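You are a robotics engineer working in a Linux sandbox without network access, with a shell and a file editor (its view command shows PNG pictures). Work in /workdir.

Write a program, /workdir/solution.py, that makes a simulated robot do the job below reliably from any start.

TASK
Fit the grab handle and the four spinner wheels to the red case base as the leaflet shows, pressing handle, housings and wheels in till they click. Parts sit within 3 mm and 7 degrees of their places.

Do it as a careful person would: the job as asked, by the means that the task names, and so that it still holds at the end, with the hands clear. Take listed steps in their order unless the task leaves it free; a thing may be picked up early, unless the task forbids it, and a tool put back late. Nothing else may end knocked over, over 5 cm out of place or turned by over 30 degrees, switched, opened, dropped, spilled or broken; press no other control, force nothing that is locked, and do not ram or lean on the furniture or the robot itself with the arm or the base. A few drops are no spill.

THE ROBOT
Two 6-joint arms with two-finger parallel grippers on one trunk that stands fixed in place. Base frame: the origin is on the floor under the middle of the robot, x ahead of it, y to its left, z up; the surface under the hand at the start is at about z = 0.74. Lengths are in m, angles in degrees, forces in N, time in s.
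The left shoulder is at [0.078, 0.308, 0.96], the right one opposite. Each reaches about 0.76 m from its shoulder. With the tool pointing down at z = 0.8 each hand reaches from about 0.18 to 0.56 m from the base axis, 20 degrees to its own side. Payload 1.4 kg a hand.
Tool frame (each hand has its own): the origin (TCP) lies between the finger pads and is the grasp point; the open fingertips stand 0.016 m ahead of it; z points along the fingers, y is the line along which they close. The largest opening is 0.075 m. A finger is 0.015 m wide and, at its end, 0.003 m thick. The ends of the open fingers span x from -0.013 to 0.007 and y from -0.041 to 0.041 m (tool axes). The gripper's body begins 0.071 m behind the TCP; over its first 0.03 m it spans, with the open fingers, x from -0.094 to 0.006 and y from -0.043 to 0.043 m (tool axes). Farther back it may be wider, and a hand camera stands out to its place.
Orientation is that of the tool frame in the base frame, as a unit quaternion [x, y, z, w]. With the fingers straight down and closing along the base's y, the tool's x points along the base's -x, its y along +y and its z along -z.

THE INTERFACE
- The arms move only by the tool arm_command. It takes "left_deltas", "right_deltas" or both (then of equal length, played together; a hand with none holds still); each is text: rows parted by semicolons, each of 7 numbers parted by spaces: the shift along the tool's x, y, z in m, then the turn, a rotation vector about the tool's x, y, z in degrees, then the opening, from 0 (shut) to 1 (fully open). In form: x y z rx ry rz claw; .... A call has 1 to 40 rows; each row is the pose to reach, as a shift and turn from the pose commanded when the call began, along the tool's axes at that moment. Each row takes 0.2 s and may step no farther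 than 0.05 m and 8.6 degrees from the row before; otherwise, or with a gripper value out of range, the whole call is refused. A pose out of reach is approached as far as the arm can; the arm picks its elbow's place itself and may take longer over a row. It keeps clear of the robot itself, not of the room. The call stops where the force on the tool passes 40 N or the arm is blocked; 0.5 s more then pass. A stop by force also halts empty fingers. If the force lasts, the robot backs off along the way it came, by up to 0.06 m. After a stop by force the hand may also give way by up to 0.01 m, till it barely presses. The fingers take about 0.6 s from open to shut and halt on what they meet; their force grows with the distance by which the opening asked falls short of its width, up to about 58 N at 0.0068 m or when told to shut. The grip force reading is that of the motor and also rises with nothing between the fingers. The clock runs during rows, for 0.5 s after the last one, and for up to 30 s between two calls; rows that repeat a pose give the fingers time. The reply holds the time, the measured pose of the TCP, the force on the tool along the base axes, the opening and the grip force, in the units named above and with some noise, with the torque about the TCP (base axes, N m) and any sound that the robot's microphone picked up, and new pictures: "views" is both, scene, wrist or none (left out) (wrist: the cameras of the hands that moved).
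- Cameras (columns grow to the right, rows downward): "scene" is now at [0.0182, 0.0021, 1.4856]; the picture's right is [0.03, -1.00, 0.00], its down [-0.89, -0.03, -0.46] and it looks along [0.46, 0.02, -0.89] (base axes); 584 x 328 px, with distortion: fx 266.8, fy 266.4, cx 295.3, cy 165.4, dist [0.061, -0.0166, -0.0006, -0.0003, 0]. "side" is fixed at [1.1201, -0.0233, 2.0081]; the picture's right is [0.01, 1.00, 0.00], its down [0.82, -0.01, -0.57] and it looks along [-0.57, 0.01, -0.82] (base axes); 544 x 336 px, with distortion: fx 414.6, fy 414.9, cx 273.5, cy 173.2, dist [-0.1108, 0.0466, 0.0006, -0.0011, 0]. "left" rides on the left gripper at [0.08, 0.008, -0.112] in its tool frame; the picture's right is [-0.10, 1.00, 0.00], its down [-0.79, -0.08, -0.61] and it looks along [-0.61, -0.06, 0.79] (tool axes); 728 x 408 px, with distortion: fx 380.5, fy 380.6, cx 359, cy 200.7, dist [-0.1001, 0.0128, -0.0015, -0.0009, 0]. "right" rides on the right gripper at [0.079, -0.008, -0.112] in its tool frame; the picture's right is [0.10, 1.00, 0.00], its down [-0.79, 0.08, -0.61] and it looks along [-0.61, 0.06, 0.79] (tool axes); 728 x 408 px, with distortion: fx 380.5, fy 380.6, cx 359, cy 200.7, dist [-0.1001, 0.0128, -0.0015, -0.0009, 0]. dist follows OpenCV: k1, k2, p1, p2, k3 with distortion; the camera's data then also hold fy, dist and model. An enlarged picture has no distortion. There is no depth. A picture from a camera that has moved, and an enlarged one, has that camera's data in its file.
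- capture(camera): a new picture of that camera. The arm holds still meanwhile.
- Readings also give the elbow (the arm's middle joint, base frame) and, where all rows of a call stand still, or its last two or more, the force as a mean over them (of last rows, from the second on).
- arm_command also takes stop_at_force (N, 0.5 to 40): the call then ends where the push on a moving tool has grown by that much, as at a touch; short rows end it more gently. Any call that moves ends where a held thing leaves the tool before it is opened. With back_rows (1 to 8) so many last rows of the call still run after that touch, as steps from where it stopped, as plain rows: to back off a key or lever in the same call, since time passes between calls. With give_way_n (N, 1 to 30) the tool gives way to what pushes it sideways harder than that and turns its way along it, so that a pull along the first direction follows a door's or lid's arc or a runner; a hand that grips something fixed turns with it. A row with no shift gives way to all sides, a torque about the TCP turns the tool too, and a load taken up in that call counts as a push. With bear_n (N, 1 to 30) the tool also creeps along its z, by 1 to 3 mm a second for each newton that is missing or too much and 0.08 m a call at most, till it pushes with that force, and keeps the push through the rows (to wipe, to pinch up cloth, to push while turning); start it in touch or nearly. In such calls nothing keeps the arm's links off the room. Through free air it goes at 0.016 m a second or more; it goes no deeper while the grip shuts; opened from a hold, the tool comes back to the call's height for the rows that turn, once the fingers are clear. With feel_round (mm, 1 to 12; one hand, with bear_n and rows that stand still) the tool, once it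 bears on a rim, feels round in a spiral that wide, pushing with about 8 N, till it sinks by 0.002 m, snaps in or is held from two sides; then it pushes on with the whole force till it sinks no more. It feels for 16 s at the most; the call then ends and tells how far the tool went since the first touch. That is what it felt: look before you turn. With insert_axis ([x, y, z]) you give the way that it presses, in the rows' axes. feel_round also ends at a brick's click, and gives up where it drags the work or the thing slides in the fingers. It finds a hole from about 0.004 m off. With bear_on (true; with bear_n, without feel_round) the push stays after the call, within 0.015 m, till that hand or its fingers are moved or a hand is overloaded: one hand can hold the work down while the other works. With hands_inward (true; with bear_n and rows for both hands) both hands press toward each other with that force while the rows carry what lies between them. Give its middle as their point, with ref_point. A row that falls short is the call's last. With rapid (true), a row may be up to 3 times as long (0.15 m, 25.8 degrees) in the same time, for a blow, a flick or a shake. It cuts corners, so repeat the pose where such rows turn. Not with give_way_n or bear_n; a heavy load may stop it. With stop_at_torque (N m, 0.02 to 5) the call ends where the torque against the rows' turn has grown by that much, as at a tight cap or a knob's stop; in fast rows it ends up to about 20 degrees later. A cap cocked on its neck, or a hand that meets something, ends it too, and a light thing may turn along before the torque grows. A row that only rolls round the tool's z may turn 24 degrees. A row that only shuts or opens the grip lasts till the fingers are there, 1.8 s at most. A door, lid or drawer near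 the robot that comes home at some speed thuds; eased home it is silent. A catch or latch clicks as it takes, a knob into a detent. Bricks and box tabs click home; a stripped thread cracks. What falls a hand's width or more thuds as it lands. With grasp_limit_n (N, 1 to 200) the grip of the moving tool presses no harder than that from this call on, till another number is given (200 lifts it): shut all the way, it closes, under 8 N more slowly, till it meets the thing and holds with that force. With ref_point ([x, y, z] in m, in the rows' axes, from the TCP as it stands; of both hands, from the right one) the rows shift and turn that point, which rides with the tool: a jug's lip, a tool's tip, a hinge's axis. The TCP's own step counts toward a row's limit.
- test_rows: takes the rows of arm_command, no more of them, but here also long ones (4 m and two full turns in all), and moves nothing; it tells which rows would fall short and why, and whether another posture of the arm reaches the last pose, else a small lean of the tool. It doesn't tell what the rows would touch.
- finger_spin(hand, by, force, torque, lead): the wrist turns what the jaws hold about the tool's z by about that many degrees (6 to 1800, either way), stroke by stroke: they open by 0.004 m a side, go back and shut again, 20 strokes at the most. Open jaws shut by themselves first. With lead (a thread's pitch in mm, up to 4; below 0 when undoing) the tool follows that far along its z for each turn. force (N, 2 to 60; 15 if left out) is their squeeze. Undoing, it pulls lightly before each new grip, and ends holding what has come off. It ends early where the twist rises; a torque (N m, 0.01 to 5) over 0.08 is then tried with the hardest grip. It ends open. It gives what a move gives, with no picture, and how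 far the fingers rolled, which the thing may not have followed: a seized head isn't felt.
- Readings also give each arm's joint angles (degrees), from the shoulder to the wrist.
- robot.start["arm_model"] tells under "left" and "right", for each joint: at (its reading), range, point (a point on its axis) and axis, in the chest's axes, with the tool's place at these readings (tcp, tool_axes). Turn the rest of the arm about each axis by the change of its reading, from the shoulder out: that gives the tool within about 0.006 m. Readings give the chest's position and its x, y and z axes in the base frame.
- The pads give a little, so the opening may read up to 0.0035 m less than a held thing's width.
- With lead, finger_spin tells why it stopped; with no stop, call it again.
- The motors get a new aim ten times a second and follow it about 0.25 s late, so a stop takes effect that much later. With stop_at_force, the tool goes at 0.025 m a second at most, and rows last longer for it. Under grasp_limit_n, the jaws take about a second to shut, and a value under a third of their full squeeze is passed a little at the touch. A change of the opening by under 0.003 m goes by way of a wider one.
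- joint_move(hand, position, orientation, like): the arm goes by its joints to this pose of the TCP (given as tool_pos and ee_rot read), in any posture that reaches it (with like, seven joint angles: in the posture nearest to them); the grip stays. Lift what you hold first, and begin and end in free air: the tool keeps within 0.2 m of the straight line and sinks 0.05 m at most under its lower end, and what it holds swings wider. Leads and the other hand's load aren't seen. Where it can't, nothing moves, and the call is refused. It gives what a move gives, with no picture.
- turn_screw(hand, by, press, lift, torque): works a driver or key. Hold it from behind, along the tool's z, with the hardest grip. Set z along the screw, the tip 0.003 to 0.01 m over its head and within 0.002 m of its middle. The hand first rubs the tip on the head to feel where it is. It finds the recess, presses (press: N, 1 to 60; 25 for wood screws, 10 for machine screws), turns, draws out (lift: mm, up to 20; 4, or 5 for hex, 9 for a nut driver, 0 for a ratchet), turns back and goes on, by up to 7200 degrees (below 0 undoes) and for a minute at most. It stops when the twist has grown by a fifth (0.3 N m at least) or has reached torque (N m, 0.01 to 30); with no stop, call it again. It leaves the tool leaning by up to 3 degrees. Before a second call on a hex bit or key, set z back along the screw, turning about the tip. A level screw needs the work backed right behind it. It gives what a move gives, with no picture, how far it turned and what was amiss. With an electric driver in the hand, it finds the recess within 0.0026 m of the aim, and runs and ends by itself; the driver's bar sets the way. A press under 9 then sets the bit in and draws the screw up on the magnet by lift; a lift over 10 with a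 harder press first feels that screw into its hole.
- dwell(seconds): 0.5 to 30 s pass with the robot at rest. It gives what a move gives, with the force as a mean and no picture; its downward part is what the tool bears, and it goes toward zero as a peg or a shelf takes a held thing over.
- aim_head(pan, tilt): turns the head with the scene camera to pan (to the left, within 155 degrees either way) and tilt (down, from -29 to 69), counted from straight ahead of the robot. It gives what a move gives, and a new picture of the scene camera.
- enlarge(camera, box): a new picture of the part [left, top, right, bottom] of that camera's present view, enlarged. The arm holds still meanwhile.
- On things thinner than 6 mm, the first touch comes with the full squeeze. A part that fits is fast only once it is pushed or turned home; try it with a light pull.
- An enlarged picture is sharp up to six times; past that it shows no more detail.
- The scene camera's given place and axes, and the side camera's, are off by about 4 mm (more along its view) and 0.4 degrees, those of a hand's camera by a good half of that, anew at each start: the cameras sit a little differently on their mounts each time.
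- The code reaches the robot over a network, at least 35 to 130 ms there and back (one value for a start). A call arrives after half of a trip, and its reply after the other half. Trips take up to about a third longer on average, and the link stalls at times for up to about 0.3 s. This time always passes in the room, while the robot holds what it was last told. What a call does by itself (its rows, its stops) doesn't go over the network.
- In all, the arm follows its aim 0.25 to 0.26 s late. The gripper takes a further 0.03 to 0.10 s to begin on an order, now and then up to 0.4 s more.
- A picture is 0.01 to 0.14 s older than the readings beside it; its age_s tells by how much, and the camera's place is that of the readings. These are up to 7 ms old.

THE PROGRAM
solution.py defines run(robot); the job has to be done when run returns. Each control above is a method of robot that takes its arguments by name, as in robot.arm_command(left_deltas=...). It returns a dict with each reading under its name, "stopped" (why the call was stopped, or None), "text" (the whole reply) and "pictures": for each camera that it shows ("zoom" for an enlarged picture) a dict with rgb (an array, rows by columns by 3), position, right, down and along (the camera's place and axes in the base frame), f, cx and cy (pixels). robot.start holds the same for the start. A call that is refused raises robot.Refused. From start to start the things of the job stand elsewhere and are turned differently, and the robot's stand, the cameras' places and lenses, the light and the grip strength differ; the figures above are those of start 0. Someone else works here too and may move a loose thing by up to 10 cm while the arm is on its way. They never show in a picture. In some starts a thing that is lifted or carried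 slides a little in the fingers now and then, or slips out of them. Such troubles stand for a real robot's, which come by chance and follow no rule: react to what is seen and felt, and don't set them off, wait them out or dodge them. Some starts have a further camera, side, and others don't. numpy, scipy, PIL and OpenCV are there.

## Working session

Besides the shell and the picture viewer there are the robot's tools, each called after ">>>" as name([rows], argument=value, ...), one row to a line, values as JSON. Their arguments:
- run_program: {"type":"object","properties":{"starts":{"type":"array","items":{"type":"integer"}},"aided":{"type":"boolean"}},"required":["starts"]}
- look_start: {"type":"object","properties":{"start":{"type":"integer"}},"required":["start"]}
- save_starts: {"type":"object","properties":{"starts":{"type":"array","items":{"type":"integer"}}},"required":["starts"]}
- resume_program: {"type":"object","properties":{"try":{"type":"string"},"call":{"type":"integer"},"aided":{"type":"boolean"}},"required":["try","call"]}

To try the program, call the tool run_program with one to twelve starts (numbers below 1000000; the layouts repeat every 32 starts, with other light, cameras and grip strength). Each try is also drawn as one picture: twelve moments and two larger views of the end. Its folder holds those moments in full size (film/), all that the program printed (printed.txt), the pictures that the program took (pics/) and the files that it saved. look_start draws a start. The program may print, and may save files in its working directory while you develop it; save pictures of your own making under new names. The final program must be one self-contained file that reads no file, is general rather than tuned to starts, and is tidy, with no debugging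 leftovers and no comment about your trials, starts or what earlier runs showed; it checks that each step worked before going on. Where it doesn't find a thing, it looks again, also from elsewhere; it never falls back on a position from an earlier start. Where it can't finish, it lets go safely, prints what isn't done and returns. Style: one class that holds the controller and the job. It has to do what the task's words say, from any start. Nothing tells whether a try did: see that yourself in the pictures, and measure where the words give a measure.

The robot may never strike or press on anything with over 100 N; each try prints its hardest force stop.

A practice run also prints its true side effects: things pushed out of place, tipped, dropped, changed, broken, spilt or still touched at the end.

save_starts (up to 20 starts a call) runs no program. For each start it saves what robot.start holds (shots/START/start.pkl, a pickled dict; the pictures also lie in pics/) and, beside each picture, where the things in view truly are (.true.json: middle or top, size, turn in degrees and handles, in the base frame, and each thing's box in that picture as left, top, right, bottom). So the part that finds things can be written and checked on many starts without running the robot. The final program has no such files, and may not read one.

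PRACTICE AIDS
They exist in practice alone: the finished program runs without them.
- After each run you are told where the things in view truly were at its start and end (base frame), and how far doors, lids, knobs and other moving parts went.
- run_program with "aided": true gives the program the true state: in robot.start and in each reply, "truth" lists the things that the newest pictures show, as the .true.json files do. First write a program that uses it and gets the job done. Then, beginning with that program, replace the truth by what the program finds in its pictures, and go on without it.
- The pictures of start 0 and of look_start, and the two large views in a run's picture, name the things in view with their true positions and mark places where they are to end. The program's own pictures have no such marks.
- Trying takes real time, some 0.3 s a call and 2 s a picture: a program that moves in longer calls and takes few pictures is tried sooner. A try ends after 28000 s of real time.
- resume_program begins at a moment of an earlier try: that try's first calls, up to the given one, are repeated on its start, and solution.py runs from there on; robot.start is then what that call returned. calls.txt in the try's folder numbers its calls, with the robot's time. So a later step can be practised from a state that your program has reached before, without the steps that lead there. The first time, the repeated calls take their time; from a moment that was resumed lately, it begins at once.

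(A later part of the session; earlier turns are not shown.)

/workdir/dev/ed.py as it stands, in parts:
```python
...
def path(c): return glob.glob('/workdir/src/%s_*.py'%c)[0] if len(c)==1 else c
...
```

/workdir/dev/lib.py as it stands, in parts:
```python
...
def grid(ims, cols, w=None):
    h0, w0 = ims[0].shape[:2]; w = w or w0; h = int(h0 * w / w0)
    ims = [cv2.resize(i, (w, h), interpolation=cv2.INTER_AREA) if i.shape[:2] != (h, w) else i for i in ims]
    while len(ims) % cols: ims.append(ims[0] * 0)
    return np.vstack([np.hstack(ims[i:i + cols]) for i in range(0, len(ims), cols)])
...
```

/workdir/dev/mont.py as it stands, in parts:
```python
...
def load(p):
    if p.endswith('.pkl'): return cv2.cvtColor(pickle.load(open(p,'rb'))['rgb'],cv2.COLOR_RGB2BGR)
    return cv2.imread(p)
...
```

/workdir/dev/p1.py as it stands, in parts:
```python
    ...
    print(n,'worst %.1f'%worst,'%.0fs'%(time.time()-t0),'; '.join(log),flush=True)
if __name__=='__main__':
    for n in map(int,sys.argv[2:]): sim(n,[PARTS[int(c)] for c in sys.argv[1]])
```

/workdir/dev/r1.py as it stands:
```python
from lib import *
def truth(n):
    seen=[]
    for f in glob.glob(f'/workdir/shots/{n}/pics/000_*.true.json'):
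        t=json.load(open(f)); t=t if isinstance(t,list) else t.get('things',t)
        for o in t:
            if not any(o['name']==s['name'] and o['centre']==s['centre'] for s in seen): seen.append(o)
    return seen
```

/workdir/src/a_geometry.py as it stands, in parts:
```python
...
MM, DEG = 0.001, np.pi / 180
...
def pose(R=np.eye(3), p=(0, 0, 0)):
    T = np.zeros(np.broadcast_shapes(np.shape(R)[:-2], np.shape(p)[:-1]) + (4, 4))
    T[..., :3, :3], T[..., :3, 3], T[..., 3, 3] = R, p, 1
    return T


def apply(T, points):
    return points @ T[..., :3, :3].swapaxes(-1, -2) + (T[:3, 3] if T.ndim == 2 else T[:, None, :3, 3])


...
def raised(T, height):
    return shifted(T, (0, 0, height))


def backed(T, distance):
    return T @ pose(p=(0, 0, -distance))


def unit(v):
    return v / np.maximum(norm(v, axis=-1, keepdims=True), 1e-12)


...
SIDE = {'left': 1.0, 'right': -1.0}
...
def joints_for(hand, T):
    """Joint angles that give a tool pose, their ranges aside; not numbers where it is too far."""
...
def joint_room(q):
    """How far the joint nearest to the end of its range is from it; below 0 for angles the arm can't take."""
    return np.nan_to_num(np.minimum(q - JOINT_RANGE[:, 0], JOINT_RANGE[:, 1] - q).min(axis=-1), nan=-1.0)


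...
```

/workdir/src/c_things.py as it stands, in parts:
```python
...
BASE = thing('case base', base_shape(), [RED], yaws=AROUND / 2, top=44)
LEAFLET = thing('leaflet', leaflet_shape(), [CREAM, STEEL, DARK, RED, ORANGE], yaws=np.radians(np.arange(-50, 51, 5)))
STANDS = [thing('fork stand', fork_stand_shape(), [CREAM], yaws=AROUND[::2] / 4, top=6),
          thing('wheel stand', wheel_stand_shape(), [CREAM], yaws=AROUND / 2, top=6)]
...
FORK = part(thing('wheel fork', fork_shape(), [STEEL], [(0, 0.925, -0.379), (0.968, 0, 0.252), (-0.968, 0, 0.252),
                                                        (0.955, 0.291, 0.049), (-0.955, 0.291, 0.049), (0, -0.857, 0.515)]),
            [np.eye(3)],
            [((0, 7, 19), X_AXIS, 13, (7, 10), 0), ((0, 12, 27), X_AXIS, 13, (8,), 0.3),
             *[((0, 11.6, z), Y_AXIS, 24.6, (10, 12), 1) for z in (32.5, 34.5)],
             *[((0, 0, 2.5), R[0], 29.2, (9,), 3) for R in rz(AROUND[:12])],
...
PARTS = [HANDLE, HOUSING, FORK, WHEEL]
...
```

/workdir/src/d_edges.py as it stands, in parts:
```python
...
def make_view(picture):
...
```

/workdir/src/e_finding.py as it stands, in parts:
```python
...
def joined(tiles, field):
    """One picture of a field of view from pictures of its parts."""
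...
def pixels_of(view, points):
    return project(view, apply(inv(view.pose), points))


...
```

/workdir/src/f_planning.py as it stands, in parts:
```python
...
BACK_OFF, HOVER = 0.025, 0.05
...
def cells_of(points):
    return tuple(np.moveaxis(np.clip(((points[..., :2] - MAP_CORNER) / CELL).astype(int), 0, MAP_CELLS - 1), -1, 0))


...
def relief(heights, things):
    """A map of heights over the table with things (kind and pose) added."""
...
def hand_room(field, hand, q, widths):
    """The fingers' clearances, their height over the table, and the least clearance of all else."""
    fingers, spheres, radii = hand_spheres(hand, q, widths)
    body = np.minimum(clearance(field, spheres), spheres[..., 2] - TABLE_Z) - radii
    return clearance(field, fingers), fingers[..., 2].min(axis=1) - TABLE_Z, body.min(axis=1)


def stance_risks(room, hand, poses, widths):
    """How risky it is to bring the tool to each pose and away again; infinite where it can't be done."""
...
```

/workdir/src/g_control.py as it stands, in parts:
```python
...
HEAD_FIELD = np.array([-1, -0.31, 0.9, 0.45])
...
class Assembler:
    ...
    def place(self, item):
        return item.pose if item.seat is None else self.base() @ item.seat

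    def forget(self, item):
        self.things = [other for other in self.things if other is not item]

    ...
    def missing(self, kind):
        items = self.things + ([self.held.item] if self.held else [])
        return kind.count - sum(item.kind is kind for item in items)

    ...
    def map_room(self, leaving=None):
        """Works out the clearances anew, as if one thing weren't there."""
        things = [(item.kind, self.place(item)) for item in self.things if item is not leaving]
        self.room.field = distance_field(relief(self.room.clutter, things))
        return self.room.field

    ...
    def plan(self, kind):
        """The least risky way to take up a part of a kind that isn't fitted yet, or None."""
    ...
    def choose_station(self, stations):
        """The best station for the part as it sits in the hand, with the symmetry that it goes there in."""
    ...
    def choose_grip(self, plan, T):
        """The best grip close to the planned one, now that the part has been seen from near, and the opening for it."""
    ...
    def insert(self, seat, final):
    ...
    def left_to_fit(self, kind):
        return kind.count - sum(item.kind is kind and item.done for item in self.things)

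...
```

View /tmp/o.png

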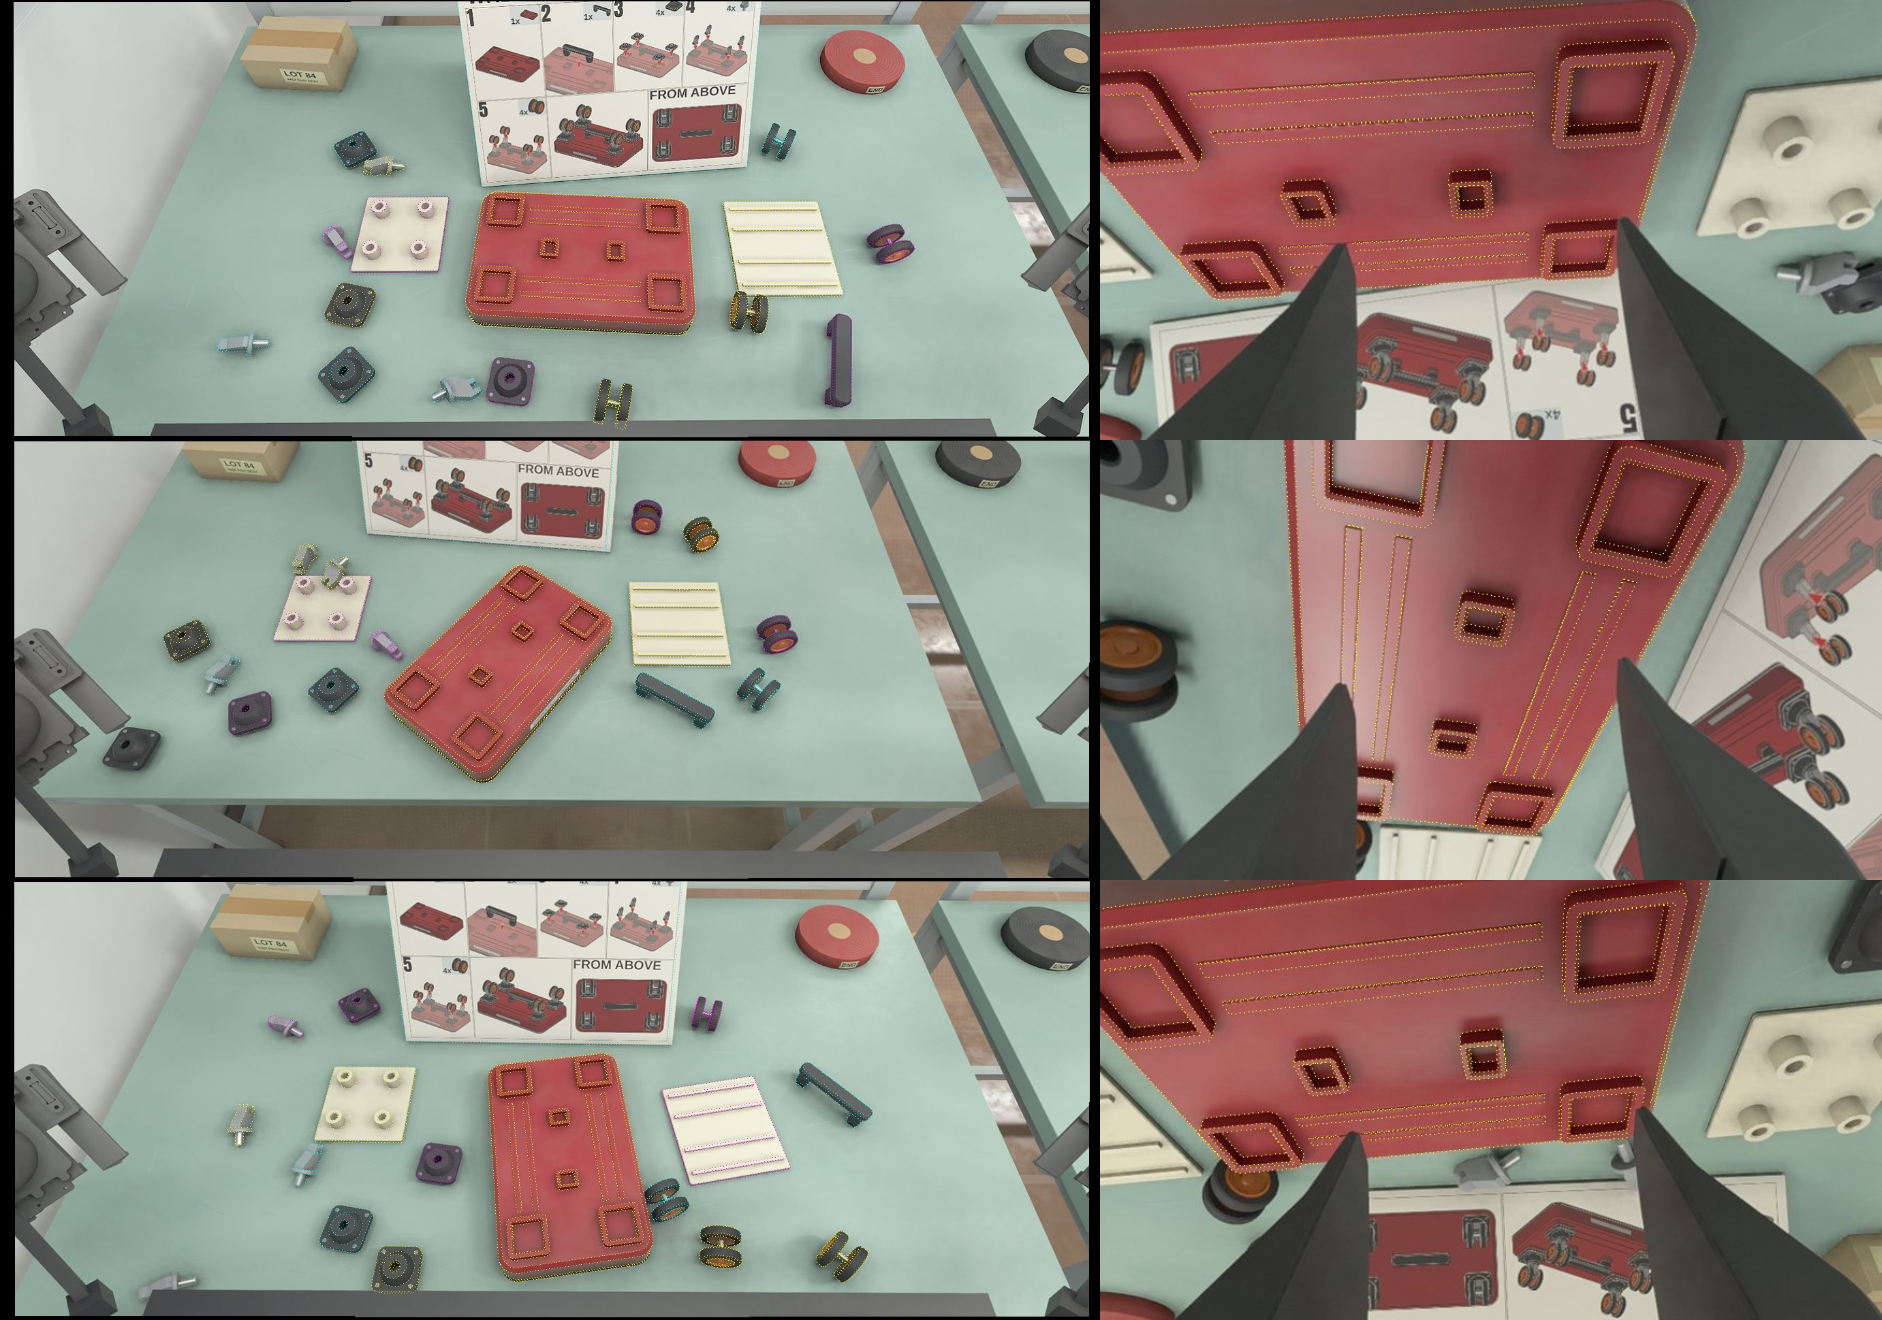

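```bash
cd /workdir; cat > dev/lib2.py <<'E'
"""dev: offline Assembler from a dumped state"""
import sys; sys.path.insert(0,'/workdir/dev')
from r1 import *
import gzip
KN={k.name:k for k in PARTS+STANDS+[BASE,LEAFLET]}
def restore(path,s=None):
    d=pickle.load(gzip.open(path)); s=s or Assembler.__new__(Assembler); vars(s).update(d)
    un=lambda i: Record(**{**i,'kind':KN[i['kind']]})
    s.things=[un(i) for i in d['things']]; s.room=Record(**{**d['room'],'clutter':np.float32(d['room']['clutter'])/100})
    if d['held']: s.held=Record(**{**d['held'],'item':un(d['held']['item']),'origin':Record(**d['held']['origin'])})
    s.map_room(); return s
def state_of(n):
    return sorted(glob.glob('/workdir/runs/012_start%d/state*.pk'%n if n else '/workdir/runs/011_start0/state0033.pk'))[-1]
def picture(run,name):
    j=json.load(open(f'{run}/pics/{name}.json')); j['rgb']=cv2.cvtColor(cv2.imread(f'{run}/pics/{name}.png'),cv2.COLOR_BGR2RGB); return j
def tilt_of(T): return np.arccos(np.clip(-T[2,2],-1,1))/DEG
E
ls runs/012_start3/pics | head -60 | tr '\n' ' '; cat runs/012_start3/pics/$(ls runs/012_start3/pics | grep json | tail -1)
```

```text
000_left.json 000_left.png 000_right.json 000_right.png 000_scene.json 000_scene.png 000_side.json 000_side.png 006_scene.json 006_scene.png 007_zoom.json 007_zoom.png 008_zoom.json 008_zoom.png 009_zoom.json 009_zoom.png 010_zoom.json 010_zoom.png 011_zoom.json 011_zoom.png 012_zoom.json 012_zoom.png 015_zoom.json 015_zoom.png 017_zoom.json 017_zoom.png 020_zoom.json 020_zoom.png 025_zoom.json 025_zoom.png 028_zoom.json 028_zoom.png 030_zoom.json 030_zoom.png 034_zoom.json 034_zoom.png 035_zoom.json 035_zoom.png 036_zoom.json 036_zoom.png 037_zoom.json 037_zoom.png 038_zoom.json 038_zoom.png 039_zoom.json 039_zoom.png {"position": [0.0258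, -0.0001, 1.4934], "right": [-0.0013, -1.0, 0.0], "down": [-0.8284, 0.0011, -0.5602], "along": [0.5602, -0.0007, -0.8284], "f": 851.5, "cx": -166.4, "cy": -52.1, "age_s": 0.037}
```

```bash
cd /workdir; cat > /tmp/t2.py <<'E'
import sys; sys.path.insert(0,'/workdir/dev')
from lib2 import *
def head(n):
    run='/workdir/runs/012_start%d'%n; names=sorted(f[:-4] for f in os.listdir(run+'/pics') if f.endswith('zoom.png'))[-6:]
    return make_view(joined([picture(run,x) for x in names],HEAD_FIELD))
if __name__=='__main__':
  ims=[]
  for n in (3,4,6,7,9,11,12,13,14,15):
    s=restore(state_of(n)); v=head(n); B=s.base_origin
    for side in (1,-1):
        xs,zs=np.meshgrid(np.arange(-120,120,.5),np.arange(44,0,-.5)); P=apply(B,np.c_[xs.ravel(),np.full(xs.size,-95*side),zs.ravel()]*MM)
        facing=unit(v.pose[:3,3]-P.mean(0))@B[:3,1]*-side
        if facing>0:
            im=cv2.remap(v.rgb,np.float32(pixels_of(v,P)).reshape(*xs.shape,2),None,1)[...,::-1].copy(); cv2.putText(im,'%d %.2f'%(n,facing),(2,12),0,.45,(0,255,255)); ims.append(im)
  cv2.imwrite('/tmp/o.png',grid(ims,3))
E
python3 /tmp/t2.py
cat > dev/p2.py <<'E'
"""dev: p2.py layouts... plays the planner through the whole job from a dumped survey"""
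from lib2 import *
def sim(path,tag,verbose=False):
    s=restore(path); log=[]; t0=time.time(); worst=0
    for kind in PARTS:
        for it in range(14):
            if s.left_to_fit(kind)<=s.missing(kind): break
            p=s.plan(kind)
            if p is None:
                log.append('STUCK %s %s'%(kind.name,[(np.round(o.pose[:2,3],2).tolist(),int(np.arccos(o.pose[2,2])/DEG)) for o in s.things if o.kind is kind and not o.done])); worst=99
                if verbose: return s
                break
            T=s.place(p.item); s.map_room(leaving=p.item); g,w,o=s.choose_grip(p,T); f=stance_risks(s.room,p.hand,(T@g)[None],np.array([w]))[0]
            s.forget(p.item); s.held=Record(item=p.item,hand=p.hand,grip=inv(g),width=w); st,sym=s.choose_station(p.stations); s.held=None
            c=stance_risks(s.room,p.hand,(st.pose@sym@g)[None],np.array([w]))[0]; worst=max(worst,f,c)
            if kind is FORK or max(f,c)>5 or not st.final:
                log.append('%s%s%s w%d %.0f/%.0f t%.0f/%.0f%s'%(kind.name.split()[1][:2],'F' if kind is FORK and T[2,2]<0 else '',p.hand[0],w*1e3,f,c,tilt_of(T@g),tilt_of(st.pose@sym@g),'' if st.final else '>tab' if st.seat is None else '>hou'))
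            vars(p.item).update(pose=st.pose,seat=st.seat,done=st.final); s.things.append(p.item)
    print(tag,'worst %.1f'%worst,'%.0fs'%(time.time()-t0),'; '.join(log),flush=True); return s
if __name__=='__main__':
    for n in map(int,sys.argv[1:]): sim(state_of(n),n)
E
export OMP_NUM_THREADS=1 OPENBLAS_NUM_THREADS=1; (python3 dev/p2.py 0 3 4 6 7 9 > /tmp/a.txt 2>&1 &  python3 dev/p2.py 11 12 13 14 15 > /tmp/b.txt 2>&1; wait); cat /tmp/a.txt /tmp/b.txt
```

```text
0 worst 99.0 22s fol w13 1/1 t21/45>hou; fol w13 0/0 t15/15; fol w13 0/3 t5/75; fol w13 4/2 t8/60; STUCK wheel fork [([0.58, 0.02], 105)]
3 worst 99.0 29s har w22 6/1 t1/0; hol w54 0/0 t16/15>tab; fol w13 2/1 t23/45; fol w13 0/2 t9/60>hou; for w13 0/0 t15/15; fol w13 1/0 t36/30>hou; fol w13 0/0 t0/0; STUCK wheel fork [([0.21, 0.17], 105)]
4 worst 99.0 24s fol w13 1/0 t39/30>hou; fol w13 0/0 t30/30; fol w13 5/0 t37/30; fol w29 1/2 t16/26>tab; for w13 0/1 t23/45; STUCK wheel fork [([0.62, 0.12], 65)]; whl w50 6/1 t29/15
6 worst 99.0 32s fol w13 0/1 t23/45; fol w13 0/1 t25/45>hou; for w13 1/1 t45/45; foFl w10 0/0 t16/15>tab; foFl w24 2/3 t30/75>hou; fol w13 0/0 t15/15; STUCK wheel fork [([0.68, 0.13], 68)]; whr w50 1/1 t47/45>tab
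7 worst 99.0 42s STUCK grab handle [([0.68, -0.27], 0)]; fol w13 1/1 t33/45>hou; fol w13 0/0 t15/15; fol w29 6/0 t6/7>tab; fol w13 0/1 t23/45; foFl w10 3/0 t29/30>tab; foFl w24 2/4 t30/75; STUCK wheel fork [([0.51, 0.33], 101)]
9 worst 99.0 33s fol w13 0/1 t20/45; fol w13 1/0 t36/30; fol w13 2/2 t8/60>hou; for w13 1/1 t45/45; foFl w10 1/1 t46/47>tab; foFl w24 2/3 t30/75>hou; for w13 1/1 t45/45; STUCK twin wheel [([0.74, -0.12], 92)]
11 worst 99.0 38s hol w54 8/1 t15/15; fol w13 2/3 t6/75>hou; fol w13 0/0 t0/0; for w13 5/1 t24/45>hou; for w13 1/0 t15/15; fol w29 1/1 t13/16>tab; fol w13 2/2 t38/30; STUCK wheel fork [([0.34, 0.53], 104)]
12 worst 99.0 37s fol w13 0/3 t8/75; fol w13 1/0 t39/30>hou; fol w13 0/0 t30/30; foFl w10 0/0 t16/15>tab; foFr w24 2/3 t30/75>hou; for w13 1/1 t45/45; STUCK wheel fork [([0.63, 0.07], 67)]; STUCK twin wheel [([0.62, -0.04], 3)]
13 worst 99.0 36s foFl w24 1/4 t29/75; fol w29 2/1 t18/15>tab; fol w13 0/3 t23/45; STUCK wheel fork [([0.64, 0.22], 103), ([0.76, 0.24], 68)]; whr w50 7/1 t46/47
14 worst 3.8 32s fol w13 0/2 t24/45; fol w29 0/0 t5/7>tab; fol w13 0/1 t23/45; foFl w24 4/2 t43/60>hou; for w13 0/0 t15/15; foFl w10 0/0 t13/15>tab; foFl w24 2/3 t30/75>hou; fol w13 0/0 t0/0
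15 worst 5.8 20s hol w54 6/3 t14/15; fol w13 1/1 t22/45>hou; for w13 0/0 t30/30; fol w13 0/2 t5/60>hou; fol w24 0/0 t15/15; fol w13 1/1 t39/37>tab; for w13 0/1 t23/45>hou; for w13 0/0 t0/0
```

View /tmp/o.png

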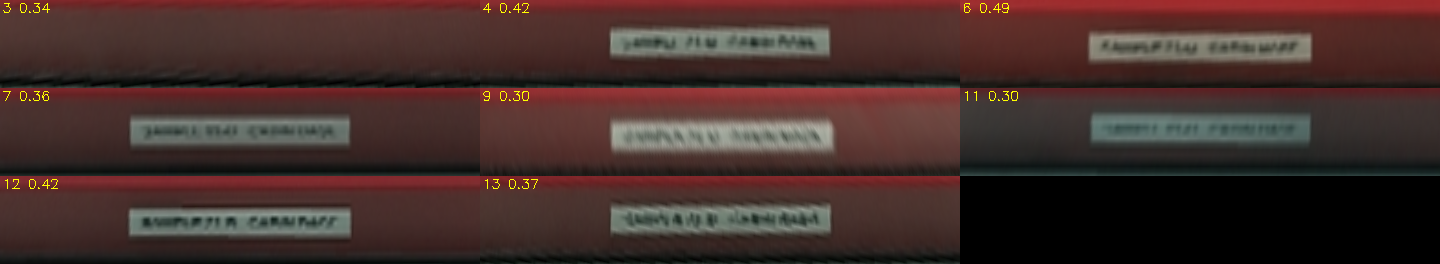

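```bash
cd /workdir; cat > dev/p3.py <<'E'
"""dev: why is a part stuck"""
from lib2 import *
def why(s,item):
    s.map_room(leaving=item); G=item.kind.grips; out=[]
    for hand in SIDE:
        P=item.pose@G.poses; back=backed(P,BACK_OFF); tilt=np.arccos(np.clip(-P[:,2,2],-1,1))
        q=joints_for(hand,np.array([P,back,raised(back,HOVER),raised(P,.075)])); sl=np.minimum(joint_room(q),85*DEG-np.abs(np.nan_to_num(q[...,4])))
        ok=(tilt<80*DEG)&(sl.min(0)>7*DEG)
        if not ok.any(): out.append('%s reach0 (first only %d)'%(hand[0],((tilt<80*DEG)&(sl[0]>3*DEG)).sum())); continue
        f,h,b=hand_room(s.room.field,hand,q[0][ok],G.widths[ok]); f2,_,b2=hand_room(s.room.field,hand,q[1][ok],G.widths[ok]); t=(np.minimum(f,f2)==0).sum(1); b=np.minimum(b,b2)
        bad=np.maximum(t-8,0)*.3+np.maximum(-h*1e3-.5,0)+np.maximum(2-b*1e3,0)*1.5; k=np.argsort(bad)[:3]
        out.append('%s reach%d '%(hand[0],ok.sum())+' '.join('[w%d t%.0f touch%d h%.1f b%.1f]'%(G.widths[ok][i]*1e3,tilt[ok][i]/DEG,t[i],h[i]*1e3,b[i]*1e3) for i in k))
    return '; '.join(out)
def crop(s,item,n):
    H=relief(s.room.clutter,[(i.kind,s.place(i)) for i in s.things]); im=cv2.applyColorMap(np.uint8(np.clip(H/.15,0,1)**.6*255),cv2.COLORMAP_TURBO)
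    c=np.array(cells_of(item.pose[:3,3])); im=cv2.copyMakeBorder(im,60,60,60,60,0)[c[0]:c[0]+120,c[1]:c[1]+120][::-1,::-1]
    im=cv2.resize(im,None,fx=3,fy=3,interpolation=0); cv2.putText(im,'%d %s'%(n,item.pose[:2,3].round(2)),(2,14),0,.5,(255,255,255)); return im
if __name__=='__main__':
  ims=[]
  for n,x,y in eval(sys.argv[1]):
    s=restore(state_of(n)); item=min((i for i in s.things if i.kind in PARTS),key=lambda i:norm(i.pose[:2,3]-(x,y)))
    s.things=[i for i in s.things if i.kind not in PARTS[:PARTS.index(item.kind)+1] or i is item]
    print(n,item.kind.name,item.pose[:2,3].round(2),why(s,item)); ims.append(crop(s,item,n))
  cv2.imwrite('/tmp/o.png',grid(ims,4))
E
python3 dev/p3.py "[(0,.58,.02),(3,.21,.17),(4,.62,.12),(6,.68,.13),(7,.68,-.27),(7,.51,.33),(9,.74,-.12),(11,.34,.53),(12,.63,.07),(12,.62,-.04),(13,.64,.22),(13,.76,.24)]"
```

```text
0 wheel fork [0.58 0.02] l reach112 [w10 t33 touch0 h7.6 b12.1] [w10 t34 touch0 h7.1 b8.9] [w10 t23 touch0 h8.6 b30.8]; r reach110 [w10 t37 touch0 h6.8 b15.0] [w10 t31 touch0 h8.7 b15.7] [w10 t55 touch0 h5.6 b5.0]
3 wheel fork [0.21 0.17] l reach48 [w24 t16 touch0 h-0.2 b2.5] [w24 t16 touch0 h1.7 b5.0] [w10 t44 touch0 h6.8 b2.4]; r reach32 [w10 t16 touch0 h11.5 b0.0] [w24 t46 touch0 h-1.0 b0.0] [w24 t46 touch0 h-2.4 b0.0]
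4 wheel fork [0.62 0.12] l reach35 [w29 t43 touch0 h-0.5 b15.2] [w13 t39 touch0 h2.5 b0.0] [w29 t39 touch0 h3.9 b0.0]; r reach12 [w29 t57 touch0 h-5.9 b-0.0] [w29 t60 touch6 h-2.8 b-16.7] [w10 t60 touch22 h-4.2 b-22.1]
6 wheel fork [0.68 0.13] l reach29 [w29 t28 touch5 h-1.3 b0.0] [w29 t29 touch11 h-1.2 b0.0] [w29 t36 touch7 h-2.6 b0.0]; r reach5 [w10 t67 touch31 h-4.2 b-16.4] [w10 t77 touch54 h-4.2 b-26.6] [w10 t72 touch12 h-2.8 b-43.3]
7 grab handle [ 0.68 -0.27] l reach0 (first only 0); r reach0 (first only 0)
7 wheel fork [0.51 0.33] l reach36 [w10 t60 touch1 h10.2 b20.3] [w10 t45 touch0 h11.3 b31.7] [w10 t43 touch0 h11.8 b44.1]; r reach3 [w24 t71 touch18 h7.2 b-46.4] [w24 t71 touch20 h6.8 b-46.7] [w24 t71 touch22 h6.2 b-47.4]
9 twin wheel [ 0.74 -0.12] l reach0 (first only 0); r reach22 [w50 t63 touch0 h22.1 b-6.8] [w50 t63 touch0 h22.6 b-8.1] [w50 t63 touch0 h23.1 b-8.9]
11 wheel fork [0.34 0.53] l reach102 [w24 t14 touch0 h0.2 b50.3] [w24 t14 touch0 h2.1 b52.2] [w10 t21 touch0 h8.4 b70.6]; r reach0 (first only 0)
12 wheel fork [0.63 0.07] l reach36 [w29 t28 touch0 h-1.6 b10.0] [w29 t29 touch0 h-2.2 b10.3] [w29 t41 touch0 h-4.3 b8.7]; r reach21 [w29 t53 touch0 h4.9 b0.0] [w29 t48 touch3 h-3.5 b0.0] [w10 t53 touch0 h-0.1 b-4.1]
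12 twin wheel [ 0.62 -0.04] l reach60 [w50 t46 touch0 h7.4 b0.0] [w50 t51 touch4 h0.8 b0.0] [w50 t45 touch0 h11.4 b0.0]; r reach196 [w38 t41 touch0 h8.6 b15.0] [w38 t41 touch0 h15.3 b15.7] [w12 t56 touch0 h18.6 b4.8]
13 wheel fork [0.64 0.22] l reach106 [w10 t44 touch0 h5.5 b22.6] [w10 t51 touch0 h5.2 b17.6] [w10 t31 touch0 h6.5 b36.4]; r reach0 (first only 0)
13 wheel fork [0.76 0.24] l reach11 [w29 t44 touch0 h-4.6 b16.5] [w29 t49 touch0 h-5.8 b17.1] [w29 t58 touch0 h-6.0 b15.1]; r reach0 (first only 0)
```

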